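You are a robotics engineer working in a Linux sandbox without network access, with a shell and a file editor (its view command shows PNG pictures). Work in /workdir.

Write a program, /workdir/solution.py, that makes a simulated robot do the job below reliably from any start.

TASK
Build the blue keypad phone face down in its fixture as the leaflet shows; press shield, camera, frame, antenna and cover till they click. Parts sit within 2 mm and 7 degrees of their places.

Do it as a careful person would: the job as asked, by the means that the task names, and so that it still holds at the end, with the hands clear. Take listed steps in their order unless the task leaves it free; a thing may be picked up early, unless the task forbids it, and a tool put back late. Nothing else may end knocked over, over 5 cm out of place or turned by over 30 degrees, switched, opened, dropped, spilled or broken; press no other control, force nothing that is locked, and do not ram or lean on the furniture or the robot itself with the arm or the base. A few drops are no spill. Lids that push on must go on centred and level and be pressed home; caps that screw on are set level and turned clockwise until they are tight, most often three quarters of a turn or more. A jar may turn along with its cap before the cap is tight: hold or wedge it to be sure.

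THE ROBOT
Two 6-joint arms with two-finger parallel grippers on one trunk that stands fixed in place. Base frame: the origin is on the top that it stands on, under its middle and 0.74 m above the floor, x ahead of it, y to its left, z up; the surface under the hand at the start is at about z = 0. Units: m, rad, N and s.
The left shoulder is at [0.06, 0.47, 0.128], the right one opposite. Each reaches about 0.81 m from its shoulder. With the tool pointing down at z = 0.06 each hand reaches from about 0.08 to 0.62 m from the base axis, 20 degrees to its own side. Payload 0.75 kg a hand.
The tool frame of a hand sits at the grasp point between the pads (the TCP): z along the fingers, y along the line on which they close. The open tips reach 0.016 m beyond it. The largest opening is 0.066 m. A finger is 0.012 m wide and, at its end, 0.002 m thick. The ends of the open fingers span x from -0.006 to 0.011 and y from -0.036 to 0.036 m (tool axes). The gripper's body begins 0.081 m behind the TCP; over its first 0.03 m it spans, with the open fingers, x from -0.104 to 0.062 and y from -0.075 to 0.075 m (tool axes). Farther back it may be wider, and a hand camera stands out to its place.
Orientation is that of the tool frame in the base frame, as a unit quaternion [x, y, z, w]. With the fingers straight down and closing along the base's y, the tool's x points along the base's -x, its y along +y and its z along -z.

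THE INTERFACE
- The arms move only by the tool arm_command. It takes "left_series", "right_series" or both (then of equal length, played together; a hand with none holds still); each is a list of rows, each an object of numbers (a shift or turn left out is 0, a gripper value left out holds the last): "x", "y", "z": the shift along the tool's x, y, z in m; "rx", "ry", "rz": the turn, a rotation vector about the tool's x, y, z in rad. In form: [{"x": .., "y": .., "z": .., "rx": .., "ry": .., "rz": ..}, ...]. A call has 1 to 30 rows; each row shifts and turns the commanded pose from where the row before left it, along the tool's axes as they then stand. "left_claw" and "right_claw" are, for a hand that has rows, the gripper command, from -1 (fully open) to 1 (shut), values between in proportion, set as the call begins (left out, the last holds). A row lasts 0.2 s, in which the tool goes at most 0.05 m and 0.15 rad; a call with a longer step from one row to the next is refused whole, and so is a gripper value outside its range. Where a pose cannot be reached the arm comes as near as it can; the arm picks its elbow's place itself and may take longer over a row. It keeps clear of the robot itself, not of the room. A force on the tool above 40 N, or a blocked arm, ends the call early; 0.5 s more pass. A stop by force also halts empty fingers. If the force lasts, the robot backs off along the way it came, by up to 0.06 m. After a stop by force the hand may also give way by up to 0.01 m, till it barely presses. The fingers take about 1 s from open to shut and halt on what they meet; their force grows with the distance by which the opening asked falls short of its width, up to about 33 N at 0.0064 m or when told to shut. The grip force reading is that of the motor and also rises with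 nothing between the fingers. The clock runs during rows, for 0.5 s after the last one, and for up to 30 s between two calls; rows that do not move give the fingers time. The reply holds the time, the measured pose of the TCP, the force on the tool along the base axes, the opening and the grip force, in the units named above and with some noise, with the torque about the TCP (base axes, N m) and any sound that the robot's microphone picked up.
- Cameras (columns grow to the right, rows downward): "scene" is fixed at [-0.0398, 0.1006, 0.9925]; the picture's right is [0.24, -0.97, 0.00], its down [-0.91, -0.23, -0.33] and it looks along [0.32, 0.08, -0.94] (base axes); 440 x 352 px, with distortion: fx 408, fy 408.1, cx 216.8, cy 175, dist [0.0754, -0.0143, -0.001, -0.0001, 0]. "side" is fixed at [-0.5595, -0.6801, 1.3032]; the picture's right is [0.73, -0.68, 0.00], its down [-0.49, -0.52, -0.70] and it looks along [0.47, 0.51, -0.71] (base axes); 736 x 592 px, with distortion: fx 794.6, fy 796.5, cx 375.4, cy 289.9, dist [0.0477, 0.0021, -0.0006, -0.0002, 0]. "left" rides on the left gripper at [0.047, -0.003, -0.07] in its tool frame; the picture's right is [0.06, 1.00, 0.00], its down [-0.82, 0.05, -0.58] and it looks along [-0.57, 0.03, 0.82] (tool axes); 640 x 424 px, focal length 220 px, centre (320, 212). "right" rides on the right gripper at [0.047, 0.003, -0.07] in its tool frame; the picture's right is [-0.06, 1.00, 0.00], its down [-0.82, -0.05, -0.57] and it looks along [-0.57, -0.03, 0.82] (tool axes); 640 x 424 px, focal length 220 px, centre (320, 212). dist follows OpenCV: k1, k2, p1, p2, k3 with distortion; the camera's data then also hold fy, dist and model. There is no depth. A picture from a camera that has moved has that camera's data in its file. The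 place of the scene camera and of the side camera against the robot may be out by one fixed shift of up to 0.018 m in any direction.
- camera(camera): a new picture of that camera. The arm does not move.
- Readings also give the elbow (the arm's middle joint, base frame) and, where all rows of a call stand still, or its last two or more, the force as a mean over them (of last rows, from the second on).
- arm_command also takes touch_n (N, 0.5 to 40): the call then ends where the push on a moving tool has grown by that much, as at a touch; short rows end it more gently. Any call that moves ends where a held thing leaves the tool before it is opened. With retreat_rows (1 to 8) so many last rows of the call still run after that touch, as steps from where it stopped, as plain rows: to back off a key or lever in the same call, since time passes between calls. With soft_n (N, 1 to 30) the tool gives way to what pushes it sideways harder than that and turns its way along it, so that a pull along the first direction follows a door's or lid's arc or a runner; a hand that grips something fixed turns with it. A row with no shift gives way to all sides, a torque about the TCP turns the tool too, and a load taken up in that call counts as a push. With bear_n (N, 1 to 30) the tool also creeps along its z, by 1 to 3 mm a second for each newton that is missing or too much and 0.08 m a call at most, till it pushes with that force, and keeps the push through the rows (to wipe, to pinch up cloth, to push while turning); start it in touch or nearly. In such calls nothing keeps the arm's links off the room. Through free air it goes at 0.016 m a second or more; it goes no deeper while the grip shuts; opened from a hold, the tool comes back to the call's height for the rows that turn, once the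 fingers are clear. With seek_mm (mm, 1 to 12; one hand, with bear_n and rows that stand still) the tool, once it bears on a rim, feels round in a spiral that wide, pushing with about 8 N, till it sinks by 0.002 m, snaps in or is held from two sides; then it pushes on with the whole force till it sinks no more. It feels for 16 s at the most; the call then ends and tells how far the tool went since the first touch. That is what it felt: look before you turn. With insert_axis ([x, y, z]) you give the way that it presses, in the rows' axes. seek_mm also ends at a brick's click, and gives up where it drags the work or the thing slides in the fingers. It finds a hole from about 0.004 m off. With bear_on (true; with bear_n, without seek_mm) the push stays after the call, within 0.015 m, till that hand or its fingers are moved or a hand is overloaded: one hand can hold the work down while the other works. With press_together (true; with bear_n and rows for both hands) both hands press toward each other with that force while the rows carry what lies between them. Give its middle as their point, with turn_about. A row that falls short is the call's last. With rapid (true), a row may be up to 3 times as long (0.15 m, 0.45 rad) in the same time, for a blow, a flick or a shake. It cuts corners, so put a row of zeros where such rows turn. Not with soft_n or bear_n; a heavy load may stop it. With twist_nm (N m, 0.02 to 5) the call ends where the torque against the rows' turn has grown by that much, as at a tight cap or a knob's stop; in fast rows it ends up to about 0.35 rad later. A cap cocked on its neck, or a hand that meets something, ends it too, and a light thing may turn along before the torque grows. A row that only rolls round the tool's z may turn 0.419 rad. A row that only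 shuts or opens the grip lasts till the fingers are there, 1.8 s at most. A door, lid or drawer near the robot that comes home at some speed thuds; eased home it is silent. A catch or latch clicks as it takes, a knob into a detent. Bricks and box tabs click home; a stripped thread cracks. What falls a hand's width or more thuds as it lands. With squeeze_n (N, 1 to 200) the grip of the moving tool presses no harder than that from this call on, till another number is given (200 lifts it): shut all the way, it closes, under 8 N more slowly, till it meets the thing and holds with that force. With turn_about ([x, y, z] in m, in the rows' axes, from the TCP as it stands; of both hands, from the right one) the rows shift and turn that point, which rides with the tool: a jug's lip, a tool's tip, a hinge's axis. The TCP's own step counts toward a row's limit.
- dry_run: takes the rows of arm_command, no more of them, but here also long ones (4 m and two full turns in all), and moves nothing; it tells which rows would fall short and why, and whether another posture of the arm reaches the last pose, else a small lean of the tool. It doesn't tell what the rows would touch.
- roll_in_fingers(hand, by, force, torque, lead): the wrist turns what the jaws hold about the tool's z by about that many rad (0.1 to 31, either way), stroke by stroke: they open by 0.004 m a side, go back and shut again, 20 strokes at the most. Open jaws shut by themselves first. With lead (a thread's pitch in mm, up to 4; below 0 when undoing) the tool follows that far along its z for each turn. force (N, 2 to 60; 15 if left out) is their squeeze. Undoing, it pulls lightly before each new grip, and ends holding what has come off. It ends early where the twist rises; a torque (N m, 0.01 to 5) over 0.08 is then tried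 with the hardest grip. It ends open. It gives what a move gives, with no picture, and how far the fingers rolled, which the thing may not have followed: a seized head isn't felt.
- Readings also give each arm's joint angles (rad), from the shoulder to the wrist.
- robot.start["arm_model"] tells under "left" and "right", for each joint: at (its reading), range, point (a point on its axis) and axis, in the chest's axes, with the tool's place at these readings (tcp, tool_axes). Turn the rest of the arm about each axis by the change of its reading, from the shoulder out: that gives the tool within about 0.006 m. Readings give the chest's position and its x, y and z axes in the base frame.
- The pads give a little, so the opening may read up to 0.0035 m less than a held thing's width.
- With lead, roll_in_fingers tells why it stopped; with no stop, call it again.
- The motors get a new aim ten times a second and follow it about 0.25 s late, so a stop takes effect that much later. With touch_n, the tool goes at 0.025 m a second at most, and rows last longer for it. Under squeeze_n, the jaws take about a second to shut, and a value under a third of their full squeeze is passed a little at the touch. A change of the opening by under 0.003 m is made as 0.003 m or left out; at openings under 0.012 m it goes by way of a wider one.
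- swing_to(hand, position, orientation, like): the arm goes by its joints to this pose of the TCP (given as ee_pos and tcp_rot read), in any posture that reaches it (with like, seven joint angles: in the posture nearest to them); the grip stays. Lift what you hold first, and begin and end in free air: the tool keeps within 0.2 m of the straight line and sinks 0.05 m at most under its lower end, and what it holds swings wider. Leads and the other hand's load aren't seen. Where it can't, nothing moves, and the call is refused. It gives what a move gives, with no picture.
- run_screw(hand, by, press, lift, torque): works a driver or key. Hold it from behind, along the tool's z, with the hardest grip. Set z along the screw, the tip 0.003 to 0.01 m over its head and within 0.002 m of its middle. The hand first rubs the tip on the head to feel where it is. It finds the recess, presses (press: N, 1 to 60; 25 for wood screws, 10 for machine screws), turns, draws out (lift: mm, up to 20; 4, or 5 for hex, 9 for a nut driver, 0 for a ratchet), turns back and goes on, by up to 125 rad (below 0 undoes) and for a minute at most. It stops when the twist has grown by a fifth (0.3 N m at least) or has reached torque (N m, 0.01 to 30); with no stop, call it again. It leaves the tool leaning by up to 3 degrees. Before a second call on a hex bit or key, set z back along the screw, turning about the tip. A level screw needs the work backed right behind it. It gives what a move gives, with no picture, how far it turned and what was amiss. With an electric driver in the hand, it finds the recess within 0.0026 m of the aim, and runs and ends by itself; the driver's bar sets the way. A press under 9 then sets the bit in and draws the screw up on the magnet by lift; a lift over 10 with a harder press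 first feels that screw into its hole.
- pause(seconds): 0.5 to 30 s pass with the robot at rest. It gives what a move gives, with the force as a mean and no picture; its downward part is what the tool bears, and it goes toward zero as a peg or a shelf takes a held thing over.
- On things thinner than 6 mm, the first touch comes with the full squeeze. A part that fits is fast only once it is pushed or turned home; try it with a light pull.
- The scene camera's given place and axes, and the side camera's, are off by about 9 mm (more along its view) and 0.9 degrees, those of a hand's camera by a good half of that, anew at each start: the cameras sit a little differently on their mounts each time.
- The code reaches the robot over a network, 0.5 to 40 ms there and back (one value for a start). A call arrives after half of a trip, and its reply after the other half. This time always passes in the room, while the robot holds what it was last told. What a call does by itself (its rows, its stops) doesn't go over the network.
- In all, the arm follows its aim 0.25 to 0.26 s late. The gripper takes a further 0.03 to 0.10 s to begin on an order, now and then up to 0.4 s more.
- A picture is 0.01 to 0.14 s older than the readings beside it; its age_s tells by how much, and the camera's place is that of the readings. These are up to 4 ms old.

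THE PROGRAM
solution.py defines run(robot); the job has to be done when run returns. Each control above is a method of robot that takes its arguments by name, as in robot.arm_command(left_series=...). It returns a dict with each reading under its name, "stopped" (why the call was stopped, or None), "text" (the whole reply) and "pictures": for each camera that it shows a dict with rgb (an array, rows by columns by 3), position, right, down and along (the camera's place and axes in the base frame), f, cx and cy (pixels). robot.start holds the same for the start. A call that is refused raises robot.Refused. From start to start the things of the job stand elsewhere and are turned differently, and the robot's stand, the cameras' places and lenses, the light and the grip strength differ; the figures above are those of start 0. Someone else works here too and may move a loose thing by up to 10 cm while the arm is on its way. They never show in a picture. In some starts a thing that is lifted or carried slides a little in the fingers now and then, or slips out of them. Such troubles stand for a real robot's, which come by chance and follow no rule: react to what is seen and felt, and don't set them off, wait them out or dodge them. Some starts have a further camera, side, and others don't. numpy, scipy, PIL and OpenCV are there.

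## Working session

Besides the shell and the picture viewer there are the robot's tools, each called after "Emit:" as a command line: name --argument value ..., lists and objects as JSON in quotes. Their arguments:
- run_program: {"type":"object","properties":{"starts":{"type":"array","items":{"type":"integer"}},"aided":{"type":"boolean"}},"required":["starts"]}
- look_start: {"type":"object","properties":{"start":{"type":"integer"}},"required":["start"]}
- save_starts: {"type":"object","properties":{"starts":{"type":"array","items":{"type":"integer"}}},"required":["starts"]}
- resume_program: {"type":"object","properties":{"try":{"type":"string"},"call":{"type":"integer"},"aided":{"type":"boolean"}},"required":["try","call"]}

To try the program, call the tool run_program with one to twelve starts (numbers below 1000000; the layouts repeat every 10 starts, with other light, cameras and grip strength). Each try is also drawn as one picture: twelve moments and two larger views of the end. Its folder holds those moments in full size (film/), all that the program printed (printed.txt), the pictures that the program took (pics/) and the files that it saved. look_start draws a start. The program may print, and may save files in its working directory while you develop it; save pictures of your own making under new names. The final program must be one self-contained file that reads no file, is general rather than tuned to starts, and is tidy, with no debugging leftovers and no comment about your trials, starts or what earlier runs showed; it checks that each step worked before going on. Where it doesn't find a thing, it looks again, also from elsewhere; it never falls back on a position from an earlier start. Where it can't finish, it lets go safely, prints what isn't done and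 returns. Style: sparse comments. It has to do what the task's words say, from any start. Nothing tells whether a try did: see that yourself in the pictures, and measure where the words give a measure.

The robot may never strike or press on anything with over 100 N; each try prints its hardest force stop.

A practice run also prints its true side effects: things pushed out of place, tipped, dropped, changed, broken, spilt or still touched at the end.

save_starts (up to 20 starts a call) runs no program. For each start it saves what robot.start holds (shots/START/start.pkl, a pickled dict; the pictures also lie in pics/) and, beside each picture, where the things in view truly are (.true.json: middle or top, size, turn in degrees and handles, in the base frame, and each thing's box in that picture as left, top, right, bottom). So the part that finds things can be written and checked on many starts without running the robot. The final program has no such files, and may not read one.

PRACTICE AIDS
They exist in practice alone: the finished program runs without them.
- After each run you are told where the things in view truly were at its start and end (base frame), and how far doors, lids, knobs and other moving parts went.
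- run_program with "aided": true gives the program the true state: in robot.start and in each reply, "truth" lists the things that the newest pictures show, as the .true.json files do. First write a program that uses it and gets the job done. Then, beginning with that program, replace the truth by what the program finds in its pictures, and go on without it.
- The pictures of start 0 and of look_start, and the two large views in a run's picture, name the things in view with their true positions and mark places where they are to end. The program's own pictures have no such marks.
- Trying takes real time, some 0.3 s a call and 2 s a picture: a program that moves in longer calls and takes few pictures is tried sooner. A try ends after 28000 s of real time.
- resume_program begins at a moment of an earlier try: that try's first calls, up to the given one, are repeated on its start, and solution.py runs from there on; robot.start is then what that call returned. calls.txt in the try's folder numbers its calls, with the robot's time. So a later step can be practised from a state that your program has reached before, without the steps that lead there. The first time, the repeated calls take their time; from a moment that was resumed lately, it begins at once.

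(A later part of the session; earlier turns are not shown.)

```bash
cd /workdir; cat vis.py; cat m0.py
```

```text
import cv2
import numpy as np
from scipy.spatial.transform import Rotation as Rot


def frame(p=(0, 0, 0), yaw=0.0):
    T = np.eye(4)
    T[:3, :3] = Rot.from_euler('z', yaw, degrees=True).as_matrix()
    T[:3, 3] = p
    return T


def twist(v):
    T = np.eye(4)
    T[:3, :3] = Rot.from_rotvec(v[3:]).as_matrix()
    T[:3, 3] = v[:3]
    return T


def untwist(T):
    return np.r_[T[:3, 3], Rot.from_matrix(T[:3, :3]).as_rotvec()]


inv = np.linalg.inv


def moved(T, points):
    return np.asarray(points, float) @ T[:3, :3].T + T[:3, 3]


def heading(T):
    return np.degrees(np.arctan2(T[1, 0], T[0, 0]))


def rect(x, y, w, h, r=0.0):
    n = 1 if r == 0 else 3 if r < 1.6 else 7
    points = []
    for k, (sx, sy) in enumerate([(1, 1), (-1, 1), (-1, -1), (1, -1)]):
        for a in np.linspace(k * np.pi / 2, (k + 1) * np.pi / 2, n):
            points.append((x + sx * (w / 2 - r) + r * np.cos(a), y + sy * (h / 2 - r) + r * np.sin(a)))
    return np.array(points)


def disc(x, y, d):
    a = np.linspace(0, 2 * np.pi, 24 if d > 5 else 12, endpoint=False)
    return np.c_[x + d / 2 * np.cos(a), y + d / 2 * np.sin(a)]


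def prism(outline, z0, z1, colour, holes=(), side=0.5, shiny=False):
    side = np.multiply(colour, side) if np.isscalar(side) else side
    return [([np.asarray(outline, float)] + [h[::-1] for h in holes], z0, z1, tuple(map(float, colour)),
             tuple(map(float, side)), shiny)]


def paint(outline, z, colour, shiny=False):
    return prism(outline, z + 0.01, z + 0.01, colour, shiny=shiny)


class Shape:
    """Upright prisms, cut into layers that are painted from the lowest up."""

    def __init__(self, prisms):
        self.layers, corners, following, n = [], [], [], 0
        for loops, z0, z1, top, side, shiny in prisms:
            ends = np.cumsum([0] + [len(l) for l in loops])
            xy = np.vstack(loops)
            step = np.concatenate([np.roll(np.arange(a, b), -1) for a, b in zip(ends, ends[1:])])
            cuts = np.linspace(z0, z1, 1 + max(1, int(np.ceil((z1 - z0) / 2.6))))
            for lo, hi in zip(cuts, cuts[1:]):
                corners.append(np.c_[xy, np.full(len(xy), lo), np.full(len(xy), hi)])
                following.append(step + n)
                self.layers.append((hi, n + ends, top if hi == z1 else None, side if hi > lo else None, shiny))
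                n += len(xy)
        corners = np.vstack(corners)
        self.low, self.high, self.next = corners[:, :3], corners[:, [0, 1, 3]], np.concatenate(following)
        edge = self.low[self.next] - self.low
        self.outward = np.c_[edge[:, 1], -edge[:, 0], np.zeros(n)]


class Body:
    """A pose in its parent's frame, with a prior (mm, degrees; 0 holds that freedom fixed)."""

    def __init__(self, parent, pose, sigma=(0,) * 6, shape=None, rank=0):
        self.parent, self.pose, self.prior, self.shape, self.rank = parent, pose.copy(), pose.copy(), shape, rank
        self.sigma = np.array(sigma, float) * np.r_[1, 1, 1, [np.pi / 180] * 3]
        self.match, self.seen = 0.0, 0

    def chain(self):
        return [self] + (self.parent.chain() if self.parent else [])

    def placed(self):
        return self.parent.placed() @ self.pose if self.parent else self.pose


class Picture:
    def __init__(self, shot):
        self.rgb = shot['rgb'].astype(np.float32)
        self.f, self.centre = shot['f'], np.array([shot['cx'] - 0.5, shot['cy'] - 0.5])
        self.size = np.array(self.rgb.shape[1::-1])
        self.pose = np.eye(4)
        self.pose[:3, :3] = Rot.from_matrix(np.c_[shot['right'], shot['down'], shot['along']]).as_matrix()
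        self.pose[:3, 3] = np.multiply(shot['position'], 1000)
        self.hidden = np.zeros(self.rgb.shape[:2], np.uint8)
        self.ground = (200, 185, 155)

    def project(self, points):
        return points[..., :2] / np.maximum(points[..., 2:], 5) * self.f + self.centre

    def rays(self, pixels):
        return np.c_[(pixels - self.centre) / self.f, np.ones(len(pixels))]


def render(picture, bodies, fine=4):
    """Colours of the bodies as the picture should show them, and which layer owns each pixel."""
    jobs, spread = [], []
    for body in bodies:
        shape, T = body.shape, body.placed()
        if shape is None:
            continue
        eye = inv(T)[:3, 3]
        low, high = picture.project(moved(T, shape.low)), picture.project(moved(T, shape.high))
        quads = np.stack([low, low[shape.next], high[shape.next], high], 1)
        facing = ((eye - shape.low) * shape.outward).sum(1) > 0
        spread += [low, high]
        jobs += [((body.rank, layer[0] - eye[2] if body.rank else layer[0]), body, layer, quads, facing)
                 for layer in shape.layers]
    spread = np.vstack(spread)
    corner = np.clip(spread.min(0) - 8, 0, picture.size - 16).astype(int)
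    w, h = np.clip(spread.max(0) + 8, corner + 16, picture.size).astype(int) - corner
    canvas = np.full((h * fine, w * fine, 3), picture.ground, np.uint8)
    owner = np.zeros((h, w), np.uint16)
    jobs.sort(key=lambda job: job[0])
    for k, (_, body, (z, ends, top, side, _), quads, facing) in enumerate(jobs, 1):
        mine = quads[ends[0]:ends[-1]] - corner
        faces = []
        if side and facing[ends[0]:ends[-1]].any():
            faces.append((mine[facing[ends[0]:ends[-1]]], side))
        if top:
            faces.append((np.split(mine[:, 3], ends[1:-1] - ends[0]), top))
        for loops, colour in faces:
            cv2.fillPoly(canvas, [np.int32(((l + 0.5) * fine - 0.5) * 16) for l in loops], colour, shift=4)
            cv2.fillPoly(owner, [np.int32(l * 16) for l in loops], k, shift=4)
    colours = cv2.resize(canvas, (w, h), interpolation=cv2.INTER_AREA).astype(np.float32)
    return colours, owner, corner, [None] + [(job[1], job[2][0], job[2][4]) for job in jobs]


def slopes(image, pixels, normals, taps):
    along = normals[:, ::-1] * [-1, 1]
    total = 0
    for side in (-1, 0, 1):
        grid = np.float32(pixels[:, None] + side * along[:, None] + taps[:, None] * normals[:, None])
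        total = total + cv2.remap(image, grid[..., 0], grid[..., 1], cv2.INTER_CUBIC, borderMode=cv2.BORDER_REPLICATE)
    return (total[:, 2:] - total[:, :-2]) / 3


def model_edges(picture, bodies, blur):
    colours, owner, corner, layers = render(picture, bodies)
    colours = cv2.GaussianBlur(colours, (0, 0), blur)
    gx, gy = (cv2.Sobel(colours, -1, *d, scale=1 / 8) for d in ((1, 0), (0, 1)))
    xx, yy, xy = ((a * b).sum(2) for a, b in ((gx, gx), (gy, gy), (gx, gy)))
    strength = np.sqrt(xx + yy)
    h, w = owner.shape
    free = cv2.dilate(picture.hidden, np.ones((5, 5), np.uint8))[corner[1]:corner[1] + h, corner[0]:corner[0] + w] == 0
    cells = (strength * free)[2:2 + (h - 4) // 3 * 3, 2:2 + (w - 4) // 3 * 3]
    cells = cells.reshape(len(cells) // 3, 3, -1, 3).transpose(0, 2, 1, 3).reshape(len(cells) // 3, -1, 9)
    row, col = np.nonzero(cells.max(2) > 8 / blur)
    best = cells[row, col].argmax(1)
    v, u = 2 + 3 * row + best // 3, 2 + 3 * col + best % 3
    angle = 0.5 * np.arctan2(2 * xy[v, u], xx[v, u] - yy[v, u])
    du, dv = np.rint(np.cos(angle)).astype(int), np.rint(np.sin(angle)).astype(int)
    front = cv2.dilate(owner, np.ones((3, 3), np.uint8))[v, u]
    keep = (strength[v, u] >= np.maximum(strength[v + dv, u + du], strength[v - dv, u - du])) & (front > 0)
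    u, v, angle, front = u[keep], v[keep], angle[keep], front[keep]
    loose = np.array([True] + [layer[2] for layer in layers[1:]])[owner]
    loose = cv2.dilate(loose.astype(np.uint8), np.ones((3, 3), np.uint8))[v, u] > 0
    return colours, corner, np.c_[u, v].astype(float), np.c_[np.cos(angle), np.sin(angle)], \
        [layers[k] for k in front], loose


def edge_offsets(image, colours, corner, pixels, normals, loose, reach, blur):
    """For each model edge, the three likeliest offsets to the picture's edge, and how well each matches."""
    step = 0.5 if blur < 1 else 1.0
    half, shifts = int(round(3 * max(blur, 0.8) / step)), int(reach / step)
    model = slopes(colours, pixels, normals, step * np.arange(-half - 1, half + 2))
    real = slopes(image, pixels + corner, normals, step * np.arange(-half - shifts - 1, half + shifts + 2))
    window = np.hanning(2 * half + 5)[2:-2].astype(np.float32)
    real = np.lib.stride_tricks.sliding_window_view(real, 2 * half + 1, axis=1)
    product = np.einsum('nsct,ntc->ns', real, model * window[:, None])
    energy = np.einsum('nsct,nsct,t->ns', real, real, window)
    norm = np.sqrt(np.einsum('ntc,ntc,t->n', model, model, window))[:, None]
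    score = product / norm / np.sqrt(energy + (0.06 * norm) ** 2 + 150)
    score[loose] = np.maximum(score[loose], -0.9 * score[loose])
    a, b, c = score[:, :-2], score[:, 1:-1], score[:, 2:]
    peaks = np.where((b > a) & (b >= c), np.maximum(b, 0), 0)
    best = np.argsort(-peaks, axis=1)[:, :3]
    a, b, c, quality = (np.take_along_axis(x, best, 1) for x in (a, b, c, peaks))
    return step * (best + 1 - shifts + np.clip(0.5 * (a - c) / np.minimum(a - 2 * b + c, -1e-6), -1, 1)), quality


def fit(picture, bodies, reaches=(8, 4, 2.5)):
    """Moves the bodies till their edges lie on the picture's; notes on each how well it then matches."""
    free = [b for b in dict.fromkeys(x for body in bodies for x in body.chain()) if b.sigma.any()]
    sigma = np.concatenate([b.sigma for b in free] + [[]])
    for reach in reaches:
        blur = 0.65 if reach <= 5 else reach / 7
        image = picture.rgb if blur < 1 else cv2.GaussianBlur(picture.rgb, (0, 0), np.sqrt(blur ** 2 - 0.4))
        colours, corner, pixels, normals, layers, loose = model_edges(picture, bodies, blur)
        for body in bodies:
            body.match, body.seen = 0.0, 0
        if len(pixels) < 6:
            return None
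        offsets, quality = edge_offsets(image, colours, corner, pixels, normals, loose, reach, blur)
        rays = picture.rays(pixels + corner)
        owner = np.array([bodies.index(layer[0]) for layer in layers])
        heights = np.array([layer[1] for layer in layers])
        J = np.zeros((len(pixels), len(sigma)))
        for k in np.unique(owner):
            mine, T = owner == k, bodies[k].placed()
            points = rays[mine] * ((heights[mine] + T[:3, 2] @ T[:3, 3]) / (rays[mine] @ T[:3, 2]))[:, None]
            pull = np.c_[normals[mine], -(normals[mine] * rays[mine, :2]).sum(1)] * picture.f / points[:, 2:]
            for link in bodies[k].chain():
                if link in free:
                    A, i = link.placed(), 6 * free.index(link)
                    local = pull @ A[:3, :3]
                    J[mine, i:i + 6] = np.c_[local, np.cross(moved(inv(A), points), local)]
        J *= sigma
        pulled = np.concatenate([untwist(inv(b.prior) @ b.pose) for b in free] + [[]]) / np.maximum(sigma, 1e-9)
        pulled[sigma == 0] = 0
        change = np.zeros(len(sigma))
        for spread in np.geomspace(reach / 1.6, 0.6 * blur + 0.1, 12):
            belief = quality ** 4 * np.exp(-0.5 * ((offsets - (J @ change)[:, None]) / spread) ** 2)
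            sure = belief.sum(1)
            aim = (belief * offsets).sum(1) / (sure + 1e-12)
            weight = sure / (sure + 0.15) / (spread + 0.5) ** 2
            H = (J.T * weight) @ J + np.eye(len(sigma))
            change = np.linalg.solve(H, (J.T * weight) @ aim - pulled)
        for i, body in enumerate(free):
            body.pose = body.pose @ twist((change * sigma)[6 * i:6 * i + 6])
        agree = (quality * (np.abs(offsets - (J @ change)[:, None]) < 0.9)).max(1)
        for k in np.unique(owner):
            bodies[k].match, bodies[k].seen = agree[owner == k].mean(), (owner == k).sum()
    return dict(pixels=pixels + corner, normals=normals, J=J, H=H, weight=weight, residual=aim - J @ change,
                agree=agree, owner=owner, aim=aim)


def contours(rgb, blur):
    """Colour gradients, scaled so that shade and contrast matter little."""
    smooth = cv2.GaussianBlur(np.log(np.maximum(rgb, 0) + 12), (0, 0), blur)
    gx, gy = (cv2.Sobel(smooth, -1, *d, scale=blur / 8) for d in ((1, 0), (0, 1)))
    size = np.sqrt((gx * gx + gy * gy).sum(2, keepdims=True) + 0.05 ** 2)
    return gx / size, gy / size


def plan_of(shape, yaw, scale, ground):
    half = int(np.abs(moved(frame(yaw=yaw), shape.low)[:, :2]).max() * scale) + 5
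    plan = np.full((8 * half + 4, 8 * half + 4, 3), ground, np.uint8)
    corners = (moved(frame(yaw=yaw), shape.high)[:, :2] * scale + half + 0.5) * 4 - 0.5
    for _, ends, top, _, _ in sorted(shape.layers, key=lambda layer: layer[0]):
        if top:
            cv2.fillPoly(plan, np.split(np.int32(corners[ends[0]:ends[-1]] * 16), ends[1:-1] - ends[0]), top, shift=4)
    return cv2.resize(plan, (2 * half + 1,) * 2, interpolation=cv2.INTER_AREA).astype(np.float32)


def candidates(picture, T, shape, level, span, turn, ground, count=3):
    """Likely shifts and turns of a shape that lies in the plane of T (camera frame), best first."""
    radius = np.hypot(*shape.low[:, :2].T).max()
    scale = float(np.clip(22 / radius, 0.55, 1.6))
    half = int((span + radius) * scale) + 6
    x, y = np.meshgrid(*[np.arange(-half, half + 1) / scale] * 2)
    grid = np.float32(picture.project(moved(T, np.stack([x, y, np.full_like(x, level)], -1))))
    shrink = max(picture.f / np.linalg.norm(T[:3, 3]) / scale, 1)
    view = cv2.remap(cv2.GaussianBlur(picture.rgb, (0, 0), 0.4 * shrink), grid, None, cv2.INTER_LINEAR,
                     borderMode=cv2.BORDER_REPLICATE)
    shown = cv2.remap(1 - picture.hidden, grid, None, cv2.INTER_NEAREST)
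    shown = cv2.erode(shown, np.ones((3, 3), np.uint8)).astype(np.float32)
    seen = [g * shown[..., None] for g in contours(view, 1.1)]
    found, steps = [], int(turn / np.degrees(2.2 / scale / radius) + 0.7)
    for yaw in np.linspace(-turn, turn, 2 * steps + 1) if steps else [0]:
        model = contours(plan_of(shape, yaw, scale, ground), 1.1)
        weight = sum((g * g).sum(2) for g in model)
        score = sum(cv2.matchTemplate(a, b, cv2.TM_CCORR) for a, b in zip(seen, model))
        score /= cv2.matchTemplate(shown, weight, cv2.TM_CCORR) + 0.25 * weight.sum()
        middle = len(score) // 2
        for v, u in zip(*np.nonzero((score == cv2.dilate(score, np.ones((7, 7), np.uint8))) & (score > 0.6 * score.max()))):
            if np.hypot(u - middle, v - middle) <= span * scale:
                found.append((score[v, u], (u - middle) / scale, (v - middle) / scale, yaw))
    kept = []
    for c in sorted(found, reverse=True):
        if all(np.hypot(c[1] - k[1], c[2] - k[2]) > 4 / scale or abs(c[3] - k[3]) > 20 for k in kept):
            kept.append(c)
        if len(kept) == count:
            break
    return [(score, frame((x, y, 0), yaw)) for score, x, y, yaw in kept]
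from tools import *
class P(dict):
    __getattr__=dict.__getitem__
def brackets(x,y,w,h,lx,ly,t,z0,z1,colour,side=.5):
    out=[]
    for sx in(-1,1):
        for sy in(-1,1):
            out+=prism(rect(x+sx*(w-lx)/2,y+sy*(h+t)/2,lx,t),z0,z1,colour,side=side)
            out+=prism(rect(x+sx*(w+t)/2,y+sy*(h-ly)/2,t,ly),z0,z1,colour,side=side)
    return out
BLUE=(70,95,150)
def shell(p):
    o=rect(0,0,134,56,p.r)
    s=prism(o,0,p.floor,BLUE,[rect(p.kx,0,p.kw,p.kh)])
    s+=paint(rect(p.gx,0,p.gw,p.gh),p.floor,(95,100,95))
    s+=prism(o,p.floor,p.top,BLUE,[rect(0,0,134-2*p.wall,56-2*p.wall,p.r-p.wall)])
    for x in (p.px0,p.px1):
        for y in(-p.py,p.py): s+=prism(disc(x,y,p.pd),p.floor,p.pz,BLUE)
    for x,y in((p.px0,p.py),(p.px1,-p.py)): s+=prism(disc(x,y,p.pin),p.pz,p.pinz,np.multiply(BLUE,.8))
    D=np.multiply(BLUE,.6)
    s+=brackets(p.dx,0,p.dw,p.dh,p.dl,p.dl,p.t,p.floor,p.bz,D,1)
    s+=brackets(p.ex,0,p.ew,p.eh,p.ew/2,3,p.t,p.floor,p.bz,D,1)
    s+=brackets(p.mx,0,p.mw,p.mh,p.mw/2,3,p.t,p.floor,p.bz,D,1)
    return s
PS=dict(shell=P(r=7,floor=1.4,kx=-26,kw=51,kh=41,gx=30,gw=40,gh=32,top=7,wall=1.6,px0=-59,px1=58,py=16.5,pd=6,pz=6,pin=3,pinz=9,dx=30,dw=45,dh=37,dl=7,t=1,bz=3,ex=59,ew=9,eh=17,mx=-60,mw=8,mh=13))
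PS['shell'].update(floor=1.5,top=7.1,px0=-59.5,px1=58,pd=5.6,pz=5.6,pin=2.6,pinz=8.9,dw=44.7,dh=36.7,t=1.1,bz=2.7,ex=58.9,ew=8.7,eh=16.7,mx=-59.8,mw=7.7,mh=12.7)
GREEN=(45,110,60);STEEL=(170,160,150);GREY=(85,85,88);BLACK=(30,28,28);WHITE=(215,205,190)
def pcb(p):
    s=prism(rect(0,0,p.w,p.h,p.r),0,p.top,GREEN,[disc(58,-16.5,p.hole),disc(-59.5,16.5,p.hole)])
    for x in(p.s0,p.s1): s+=prism(rect(x,p.sy,p.sw,p.sh),p.top,p.sz,STEEL)
    return s
def inner(p):
    s=prism(rect(0,0,134,56,p.r),-7,p.top,GREY,[rect(p.cx,0,p.cw,p.cw)])
    s+=paint(rect(p.lx,0,p.lw,p.lh),p.top,WHITE)
    return s
def cover(p):
    s=prism(rect(0,0,134,56,p.r),-7,p.top,BLUE)
    s+=paint(disc(p.cx,0,p.cd),p.top,WHITE)+paint(disc(p.cx,0,p.ci),p.top+.01,BLACK)
    return s
PS.update(pcb=P(w=126,h=44,r=4,top=1.2,hole=3.2,s0=-37,s1=-15.5,sy=0,sw=17,sh=20,sz=2.5),inner=P(r=7,top=1.5,cx=51,cw=13,lx=-15.5,lw=53,lh=30),cover=P(r=7,top=2,cx=51,cd=12,ci=9))
def pcb(p):
    s=prism(rect(0,0,p.w,p.h,p.r),0,p.top,GREEN,[disc(58,-16.5,p.hole),disc(-59.5,16.5,p.hole)])
    for x in(p.s0,p.s1): s+=prism(rect(x,0,p.sw,p.sh),p.top,p.sz,STEEL)
    s+=prism(rect(p.ux,0,p.uw,p.uh),p.top,p.uz,STEEL)
    s+=prism(rect(p.ax,p.ay,p.aw,p.aw),p.top,p.az,(70,62,62))+prism(rect(p.bx,p.by,p.bw,p.bh),p.top,p.az,(70,62,62))
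    s+=brackets(p.shx,0,p.shw,p.shh,6,6,p.t,p.top,p.shz,STEEL,.6)
    s+=brackets(p.cx,0,p.cw,p.cw,4,4,p.t,p.top,p.cz,BLACK,.6)
    return s
def ring(x,y,d,t,z0,z1,c,side=.5): return prism(disc(x,y,d+2*t),z0,z1,c,[disc(x,y,d)],side)
def inner(p):
    o=rect(0,0,134,56,p.r)
    s=prism(o,0,p.deck-1.2,GREY,[rect(0,0,131,53,5.5)])+prism(o,p.deck-1.2,p.deck,GREY,[rect(p.cx,0,p.cw,p.cw)])
    s+=prism(o,p.deck,p.rim,GREY,[rect(0,0,134-2*p.wall,56-2*p.wall,p.r-p.wall)])
    s+=paint(rect(p.lx,0,p.lw,p.lh,1),p.deck,WHITE)
    D=np.multiply(GREY,.6)
    s+=brackets(p.bx,0,p.bw,p.bh,9,9,p.t,p.deck,p.bz,D,1)
    s+=brackets(p.ax,0,p.aw,p.ah,p.aw/2,4,p.t,p.deck,p.az,D,1)
    s+=brackets(p.tx,p.ty,p.tw,p.th,p.tw/2,3,p.t,p.deck,p.tz,D,1)
    s+=ring(p.rx,p.ry,p.rd,p.rt,p.deck,p.rz,D,1)+ring(p.mx,p.my,p.md,p.rt,p.deck,p.rz,D,1)
    for y in(-p.gy,0,p.gy): s+=prism(rect(p.gx,y,1.6,2.4),p.deck,p.gz,(200,170,90))
    return s
def cover(p):
    s=prism(rect(0,0,134,56,p.r),0,p.top-.6,BLUE)+prism(rect(0,0,134-2*p.e,56-2*p.e,p.r-p.e),p.top-.6,p.top,BLUE,side=1)
    s+=paint(disc(p.cx,0,p.cd),p.top,WHITE)+paint(disc(p.cx,0,p.ci),p.top+.01,BLACK)
    for k in range(-2,3): s+=paint(rect(p.gx+k*p.gp,p.gy,p.gw,p.gl-2*abs(k)),p.top,(55,55,60))
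    return s
PS.update(pcb=P(w=126,h=44,r=3,top=1.0,hole=3.4,s0=-38,s1=-17,sw=17,sh=20,sz=2.9,ux=-59.8,uw=6.2,uh=8,uz=3.5,ax=12.5,ay=3,aw=10.5,az=2,bx=22,by=-6,bw=6,bh=8,shx=16,shw=26.7,shh=30.7,t=1.1,shz=2.5,cx=49,cw=12.7,cz=3),
 inner=P(r=7,deck=7,rim=8.5,wall=1.5,cx=49,cw=13.6,lx=-17,lw=52,lh=30,bx=-17,bw=60.7,bh=40.7,t=1.1,bz=9,ax=-56,aw=11.6,ah=42.6,az=9,tx=58,ty=16,tw=8.7,th=12.7,tz=9,rx=29.5,ry=-12.5,rd=20.7,rt=1.2,rz=9,mx=29.5,my=14,md=12.7,gx=14.5,gy=4,gz=9),
 cover=P(r=7,top=10,e=.4,cx=49,cd=12,ci=8.7,gx=29,gp=3,gy=-12.7,gw=1.2,gl=14))
PS['pcb'].update(sz=3,ux=-59.6,uw=6,uz=3.7,ax=13,az=2.3,shw=27.6,shh=31.6,t=.8,shz=3.3,cw=13,cz=3.7,hole=3.5)
PS['inner'].update(deck=6.8,rim=8.5,wall=1.6,cw=13.8,t=.9,bz=9.5,ax=-56.5,az=9.1,tz=8.5,rx=29,rd=20.8,rt=.8,rz=9.4,mx=29,md=12.8,gx=14.1,gz=9.8)
PS['cover'].update(top=9.4,e=.5,cx=49.1,gy=-12.5)
ORANGE=(215,110,45);PLATE=(150,140,135);MAT=(85,140,155);CREAM=(200,185,155)
def fixture(p):
    s=prism(rect(0,0,p.w,p.h,p.r),-p.th,0,PLATE)
    s+=brackets(0,0,p.iw,p.ih,p.lx,p.ly,p.t,0,p.z,ORANGE,.6)
    s+=paint([(p.a1,0),(p.a0,p.aw),(p.a0,-p.aw)],0,(190,60,50))
    for x in(-p.sx,p.sx):
        for y in(-p.sy,p.sy): s+=prism(disc(x,y,p.sd),0,.8,(175,165,150))
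    return s
PS['fixture']=P(w=172,h=90,r=6,th=5,iw=135,ih=57,lx=22,ly=22,t=4,z=5,a0=72,a1=84,aw=8,sx=78,sy=37,sd=8)
def fixture(p):
    s=prism(rect(0,0,p.w,p.h,p.r),-p.th,0,PLATE)
    s+=brackets(0,0,p.iw,p.ih,p.lx,p.ly,p.t,0,p.z0,np.multiply(ORANGE,.8),.7)
    for sx in(-1,1):
        for sy in(-1,1):
            s+=prism(rect(sx*(p.iw-p.lx)/2,sy*(p.ih+p.t+p.c)/2,p.lx,p.t-p.c),p.z0,p.z,ORANGE,side=.75)
            s+=prism(rect(sx*(p.iw+p.t+p.c)/2,sy*(p.ih-p.ly)/2,p.t-p.c,p.ly),p.z0,p.z,ORANGE,side=.75)
    s+=paint([(p.a1,0),(p.a0,p.aw),(p.a0,-p.aw)],0,(190,60,50))
    for x in(-p.sx,p.sx):
        for y in(-p.sy,p.sy): s+=prism(disc(x,y,p.sd),0,.8,(185,175,165),shiny=True)
    return s
PS['fixture']=P(w=180,h=92,r=6,th=5,iw=134.8,ih=56.8,lx=22,ly=22,t=5,c=2,z0=3.5,z=5.5,a0=76,a1=88,aw=10,sx=82,sy=38,sd=8)
PS['fixture'].update(w=182,h=90.8,th=6,t=5.9,c=1.7,z0=2.45,z=4.9,a0=77,a1=89.9,aw=11,sx=83,sy=37.1,sd=7.7)
GOLD=(215,165,80)
def display(p):
    s=prism(rect(0,0,44,36,p.r),0,p.top,(200,195,190))
    s+=paint(rect(p.ox,0,p.ow,p.oh),p.top,(225,150,50))+paint(rect(p.bx,p.by,p.bw,p.bh),p.top,(130,122,115))
    return s
def keys(p):
    s=prism(rect(0,0,p.pw,p.ph,1),0,p.z0,(60,60,60))+prism(rect(0,0,55,45,p.r),p.z0,p.top,(230,222,205))
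    s+=paint(disc(p.bx,0,p.bd),p.top,(130,128,128))
    for i in range(4):
        for j in(-1,0,1): s+=paint(disc(p.x0+i*p.dx,j*p.dy,p.d),p.top,(160,155,150))
    return s
def battery(p):
    s=prism(rect(0,0,60,40,p.r),0,p.top,(230,222,210))
    s+=paint(rect(30-p.sw/2,0,p.sw,39.6),p.top,(70,65,62))
    return s
def shield(p):
    s=prism(rect(0,0,26,30,p.r),0,p.top,(175,165,158),shiny=True)
    for i in(-1,0,1):
        for j in(-1,0,1): s+=paint(disc(i*p.dx,j*p.dy,p.d),p.top,(45,40,38))
    return s
def antenna(p):
    s=prism(rect(0,0,11,42,p.r),0,p.top,(165,45,35))
    return s
def ringer(p):
    return prism(disc(0,0,20),0,p.top,(55,52,52))+paint(disc(0,0,p.d1),p.top,(120,118,115))+paint(disc(0,0,p.d2),p.top+.01,(195,188,178))
def earpiece(p):
    s=prism(rect(0,0,8,16,p.r),0,p.top,(60,57,58))
    for y in(-p.gy,p.gy): s+=paint(rect(p.gx,y,p.gw,p.gh),p.top,GOLD)
    return s
def mic(p):
    s=prism(rect(0,0,7,12,p.r),0,p.top,(65,135,65))
    for y in(-p.gy,p.gy): s+=paint(rect(p.gx,y,p.gw,p.gh),p.top,GOLD)
    return s
def motor(p): return prism(disc(0,0,12),0,p.top,(185,175,160),shiny=True)+paint(disc(0,0,p.d1),p.top,(70,120,185))
def torch(p): return prism(rect(0,0,8,12,p.r),0,p.top,(230,220,205),side=.6)+paint(disc(p.x,p.y,p.d1),p.top,(230,195,70))
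def camera(p): return prism(rect(0,0,12,12,p.r),0,p.z0,(62,60,60))+prism(disc(0,0,p.d0),p.z0,p.top,(55,52,54))+paint(disc(0,0,p.d1),p.top,(65,75,145))
PS.update(display=P(r=1,top=4,ox=-17,ow=8,oh=24,bx=4,by=0,bw=16,bh=7),keys=P(pw=50,ph=40,z0=2,r=2,top=5,bx=19,bd=10,x0=-20,dx=9,dy=13,d=6),battery=P(r=1.5,top=7,sw=4),
 shield=P(r=.8,top=3,dx=8,dy=9,d=1.4),antenna=P(r=1.5,top=6),ringer=P(top=6,d1=17,d2=8),earpiece=P(r=1.5,top=4,gx=0,gy=4,gw=2,gh=2),mic=P(r=1.5,top=4,gx=0,gy=3,gw=2,gh=2),
 motor=P(top=5,d1=8.5),torch=P(r=1,top=6,x=0,y=0,d1=5),camera=P(r=.8,z0=7,top=11,d0=8,d1=4.5))
LAY=dict(display=(-52,-102,3),keys=(40,-102,-3),earpiece=(-66,-34,0),mic=(-22,-34,0),shield=(28,-34,4),camera=(76,-34,0),ringer=(-62,26,0),motor=(-6,26,0),torch=(44,26,0),antenna=(-62,96,-3),battery=(26,96,3))
TN=dict(display='display module',keys='key sheet',earpiece='earpiece',mic='microphone',shield='shield can',camera='camera module',ringer='ringer speaker',motor='vibration motor',torch='torch lamp',antenna='antenna block',battery='white battery',shell='front shell',pcb='green main board',inner='inner frame',cover='back cover')
```

```bash
cd /workdir; cat e6.py; cat t6.py; cat bundle.py; cat small.py; cat tools.py; cat mont.py; ls runs v
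```

```text
import pickle
np.set_printoptions(precision=2,suppress=True,linewidth=200)
def run(robot):
    rng=np.random.default_rng(1);log=[]
    h='left';S=dict(cmd=pose(robot.start,h),r=robot.start)
    lo=np.array([-3,-16,-8,-6,-3,-6])/1000.;hi=np.array([3,0,8,6,3,6])/1000.
    def send(path,still,tag,goal):
        R=[]
        for T,n in path: R+=rows(S['cmd'],T,n=n);S['cmd']=T
        r=robot.arm_command(left_series=R+[{}]*still);S['r']=r
        log.append(dict(tag=tag,cmd=ik(h,S['cmd']),goal=goal,r={k:v for k,v in r.items() if k.startswith(h) or k=='time'},n=len(R),still=still))
        assert not r['stopped']
        e=diff(pose(r,h),goal);print(tag,r['time'],e,(ik(h,S['cmd'])-ik(h,pose(r,h)))*1000);return e
    def fine(T,tag,n=1):
        q=ik(h,pose(S['r'],h));g=ik(h,T);d=g-q;c=ik(h,S['cmd'])
        act=np.abs(d)>np.array([.5,.5,.6,1.5,1,3])/1000
        lag=np.where(act,np.where(d>0,hi,lo),np.clip(c-q,.75*lo+.25*hi,.75*hi+.25*lo))
        path=[(fk(h,q+lag),1),(fk(h,np.where(act,g,q)+lag),n)]
        e=send(path if n>1 else path[1:],1,tag,T)
        m=ik(h,S['cmd'])-ik(h,pose(S['r'],h))
        for j in np.nonzero(act)[0]:
            s=.7*(m[j]-lag[j])
            if d[j]>0: hi[j]+=s;lo[j]+=.4*s
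            else: lo[j]+=s;hi[j]+=.4*s
        return e
    robot.arm_command(right_series=rows(pose(robot.start,'right'),tool([.25,-.25,.2],0)))
    for k in range(10):
        T=tool([.31+rng.uniform(-.02,.02),.17+rng.uniform(-.07,.07),.06],-90)
        U=T.copy();U[2,3]+=.03
        send([(U,1),(T,2)],1,'coarse',T)
        for step,n in((0,1),(.006,3),(.003,2)):
            T=T.copy();T[2,3]-=step
            for i in range(5):
                e=fine(T,f'fine{step}_{i}',n if i==0 else 1)
                if np.abs(e[:3]).max()<.3: break
        send([],5,'hold',T);send([],5,'hold',T)
        print('lo',lo*1000,'hi',hi*1000)
        U=T.copy();U[2,3]+=.04;U[:2,3]+=rng.uniform(-.06,.06,2);send([(U,1)],0,'away',U)
    pickle.dump(log,open('log.pkl','wb'))
import pickle,numpy as np
from kin import *
np.set_printoptions(precision=1,suppress=True,linewidth=220,formatter={'float':lambda x:'%6.1f'%x})
L=pickle.load(open('runs/008_start0/log.pkl','rb'))
def jac(h,q):
    T=fk(h,q);J=np.zeros((6,6))
    for j in range(6):
        d=np.zeros(6);d[j]=1e-5;U=fk(h,q+d);J[:3,j]=(U[:3,3]-T[:3,3])/1e-5;J[3:,j]=Rot.from_matrix(U[:3,:3]@T[:3,:3].T).as_rotvec()/1e-5
    return J
pq=pc=None
for l in L[:60]:
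    r=l['r'];q=ik('left',pose(r,'left'));c=l['cmd']
    tau=jac('left',q).T@np.r_[r['left_force'],r['left_ft_torque']]
    if pq is not None: print('%-12s'%l['tag'],'dc',np.clip((c-pc)*1e3,-99,99),'dq',np.clip((q-pq)*1e3,-99,99),'c-q',(c-q)*1e3,'jq',(joints(r,'left')-q)*1e3)
    pq,pc=q,c
print(r)
from m0 import *
import glob
def loadall(*runs):
    out=[]
    for r in runs:
        for f in sorted(glob.glob(f'/workdir/runs/{r}*/log.pkl')): out+=pickle.load(open(f,'rb'))
    return out
def finger_mask(pic,top=160):
    h,w=pic.hidden.shape
    m=np.zeros((h,w),np.uint8)
    cv2.fillPoly(m,[np.int32([[0,215],[235,top],[262,top+25],[160,423],[0,423]]),np.int32([[639,235],[392,top+5],[368,top+30],[455,423],[639,423]])],1)
    pic.hidden=m
def full(pic,bodies,blur=.65):
    col,own,c,_=render(pic,bodies)
    im=np.full((424,640,3),pic.ground,np.float32);im[c[1]:c[1]+col.shape[0],c[0]:c[0]+col.shape[1]]=col
    return cv2.GaussianBlur(im,(0,0),blur)
def prof(im,px,n):
    t=np.arange(-1.5,1.6,.5);g=np.float32(px[:,None]+t[:,None]*n[:,None])
    return cv2.remap(im,g[...,0],g[...,1],cv2.INTER_LINEAR)
def solve(views,builder,p,free,iters=3,reach=(4,2.5),prior=1.5,quiet=False):
    "views: list of (pic, body, other bodies)"
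    for it in range(iters):
        S=Shape(builder(p));Ss=[]
        for k in free:
            a=P(p);a[k]+=.2;b=P(p);b[k]-=.2;Ss.append((Shape(builder(a)),Shape(builder(b))))
        A=np.eye(len(free))/prior**2;B=np.zeros(len(free));ms=[]
        for pic,body,others in views:
            body.shape=S;bs=[body]+others
            res=fit(pic,bs,reach)
            if res is None or body.seen<15: continue
            ms.append(body.match)
            px,n=res['pixels'],res['normals'];im=full(pic,bs)
            g=(prof(im,px+.25*n,n)-prof(im,px-.25*n,n))/.5;gg=(g*g).sum((1,2))+1e-3
            D=[]
            for Sa,Sb in Ss:
                body.shape=Sa;ia=prof(full(pic,bs),px,n);body.shape=Sb;ib=prof(full(pic,bs),px,n)
                D.append(-((ia-ib)*g).sum((1,2))/gg/.4)
            body.shape=S;D=np.array(D).T;w=res['weight'];J=res['J']
            if it<iters-1 and reach[-1]>2.5: pass
            C=(J.T*w)@D;Hi=np.linalg.inv(res['H'])
            A+=(D.T*w)@D-C.T@Hi@C;B+=(D.T*w)@res['residual']-C.T@Hi@((J.T*w)@res['residual'])
        d=np.clip(np.linalg.solve(A,B)*1.3,-1,1);sd=np.sqrt(np.diag(np.linalg.inv(A)))
        for k,x in zip(free,d): p[k]=round(float(p[k]+x),2)
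        if not quiet or it==iters-1: print('match %.3f'%np.mean(ms),len(ms),' '.join(f'{k}={p[k]}({s:.2f})' for k,s in zip(free,sd)))
def views_of(L,name,builder,p,tags=None,dz=0,reaches=(8,5,4,2.5),sig=(4,4,5,3,3,3),minmatch=0,span=22,ground=(200,185,155)):
    out=[];S=Shape(builder(p))
    for l in L:
        if l['tag'] not in (tags or [name]): continue
        try: T=truth(l,name)@frame((0,0,dz))
        except IndexError: continue
        pic=Picture(l['pic']);finger_mask(pic);pic.ground=ground;cam=Body(None,inv(pic.pose))
        c=pic.project(moved(inv(pic.pose)@T,[[0,0,0]]))[0]
        if not(-50<c[0]<690 and -100<c[1]<330): continue
        best=None
        for sc,D in candidates(pic,cam.pose@T,S,S.high[:,2].max()*.7,span,8,ground):
            b=Body(cam,T@D,sig,S);r=fit(pic,[b],reaches);b.truth=T;b.log=l
            if r is not None and b.seen>20 and b.match>minmatch and (best is None or b.match>best.match): best=b
        if best: out.append((pic,best,[]))
    return out
def stack(views,z,w,h,s,c=(0,0),maxang=50,norm=True):
    tot=0;ws=0
    for pic,b,_ in views:
        T=b.placed();x,y=np.meshgrid((np.arange(int(w*s))+.5)/s-w/2+c[0],h/2-(np.arange(int(h*s))+.5)/s+c[1])
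        Pp=np.stack([x,y,np.full_like(x,z)],-1);Q=moved(T,Pp);g=np.float32(pic.project(Q))
        e=inv(T)[:3,3]-Pp;cos=e[...,2]/np.linalg.norm(e,axis=-1)
        ok=cv2.remap(1-pic.hidden,g[...,0],g[...,1],cv2.INTER_NEAREST)*(cos>np.cos(np.radians(maxang)))*(g[...,0]>2)*(g[...,0]<637)*(g[...,1]>2)
        wt=cv2.GaussianBlur(np.float32(cv2.erode(np.uint8(ok),np.ones((9,9),np.uint8))),(0,0),2)*ok*(100/Q[...,2])**4*cos**6
        im=cv2.remap(pic.rgb,g[...,0],g[...,1],cv2.INTER_CUBIC)
        tot=tot+im*wt[...,None];ws=ws+wt
    return tot/(ws[...,None]+1e-6)

def report(V):
    for pic,b,_ in V: print('%.2f'%b.match,b.seen,untwist(inv(b.truth)@b.pose)*[1,1,1,57.3,57.3,57.3])
from bundle import *
import m0
def shapes(): return {n:Shape(getattr(m0,n)(PS[n])) for n in LAY}
def boardviews(L):
    pr=[]
    for n,(x,y,a) in LAY.items():
        F=frame((x,y,0),a)
        pr+=[([moved(F,np.c_[l,np.zeros(len(l))])[:,:2] for l in q[0]],)+q[1:] for q in getattr(m0,n)(PS[n])]
    S=Shape(pr);V=[];SS=shapes()
    for l in L:
        t=[t for t in l['truth'] if t['name'] in TN.values() and t['name'] not in('front shell','green main board','inner frame','back cover')]
        if not t: continue
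        t=max(t,key=lambda t:t['size'][0]);n=[k for k in TN if TN[k]==t['name']][0]
        T=truth(l,t['name'])@inv(frame((*LAY[n][:2],0),LAY[n][2]))
        pic=Picture(l['pic']);finger_mask(pic);pic.hidden[290:]=1;cam=Body(None,inv(pic.pose));best=None
        for sc,D in candidates(pic,cam.pose@T,S,5,25,7,CREAM,2):
            b=Body(cam,T@D,(5,5,5,3,3,3));bs={n:Body(b,frame((x,y,0),a),shape=SS[n]) for n,(x,y,a) in LAY.items()}
            r=fit(pic,list(bs.values()),(10,7,5,4,2.5));b.truth=T
            if r is not None:
                b.match=r['agree'].mean();b.seen=len(r['agree'])
                if best is None or b.match>best[1].match: best=(pic,b,bs)
        if best: V.append(best)
    return V
from vis import *
from mont import mont
import pickle
np.set_printoptions(precision=2,suppress=True,linewidth=200)
def load(run): 
    import glob
    return pickle.load(open(glob.glob(f'/workdir/runs/{run}*/log.pkl')[0],'rb'))
def truth(l,n):
    t=[t for t in l['truth'] if t['name']==n][0]
    return frame(np.r_[t['centre'][:2],t['foot_top_z'][0]]*1000,t['yaw'])
def ortho(pic,T,z,w,h,s,c=(0,0),img=None):
    x,y=np.meshgrid((np.arange(int(w*s))+.5)/s-w/2+c[0],h/2-(np.arange(int(h*s))+.5)/s+c[1])
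    g=np.float32(pic.project(moved(T,np.stack([x,y,np.full_like(x,z)],-1))))
    return cv2.remap(pic.rgb if img is None else img,g[...,0],g[...,1],cv2.INTER_CUBIC)
def u8(a,gamma=1): return np.uint8(255*(np.clip(a,0,255)/255)**gamma)
def grid(im,w,h,s,c=(0,0),step=10):
    im=np.ascontiguousarray(im)
    for x in np.arange(-200,201,step):
        u=int(round((x-c[0]+w/2)*s))
        if 0<=u<im.shape[1]:
            cv2.putText(im,str(x),(u+2,12),0,.4,(255,255,0),1)
            for y in np.arange(-200,201,step):
                v=int(round((h/2-y+c[1])*s));cv2.drawMarker(im,(u,v),(255,0,255),0,7)
    for y in np.arange(-200,201,step):
        v=int(round((h/2-y+c[1])*s));cv2.putText(im,str(y),(2,v-2),0,.4,(255,255,0),1)
    return im
def overlay(pic,bodies,s=3,box=None,gamma=.7,res=None):
    im=cv2.resize(u8(pic.rgb,gamma),None,fx=s,fy=s,interpolation=cv2.INTER_CUBIC)
    big=Picture.__new__(Picture);big.__dict__=dict(pic.__dict__);big.f=pic.f*s;big.centre=(pic.centre+.5)*s-.5;big.size=pic.size*s
    col,own,c,_=render(big,bodies,1)
    e=(np.abs(col[1:,1:]-col[:-1,1:]).sum(2)+np.abs(col[1:,1:]-col[1:,:-1]).sum(2))>12
    v,u=np.nonzero(e);v=v+c[1];u=u+c[0];k=(pic.hidden[v//s,u//s]==0)&((u+v)%2==0)
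    im[v[k],u[k]]=(255,0,255)
    if res:
        for p,a in zip(res['pixels'],res['agree']): cv2.circle(im,tuple(np.int32((p+.5)*s)),1,(0,255,0) if a>.5 else (255,0,0),-1)
    if box=='auto': return im[c[1]:c[1]+own.shape[0],c[0]:c[0]+own.shape[1]]
    if box: return im[box[1]*s:box[3]*s,box[0]*s:box[2]*s]
    return im
import numpy as np,cv2
def mont(ims,n,name,s=1):
    ims=[cv2.resize(np.ascontiguousarray(i),None,fx=s,fy=s,interpolation=cv2.INTER_CUBIC) if s!=1 else i for i in ims]
    H=max(i.shape[0] for i in ims);W=max(i.shape[1] for i in ims)
    out=np.zeros((H*((len(ims)+n-1)//n),W*n,3),np.uint8)
    for k,i in enumerate(ims):
        if i.ndim==2:i=i[...,None]
        out[k//n*H:k//n*H+i.shape[0],k%n*W:k%n*W+i.shape[1]]=i
    cv2.imwrite('/workdir/v/'+name+'.png',out[:,:,::-1])
runs:
002_start0
003_start0
004_start0
005_start1
006_start16
006_start4
006_start7
007_start2
007_start3
008_start0
008_start16
008_start2

v:
a.png
b.png
c.png
```

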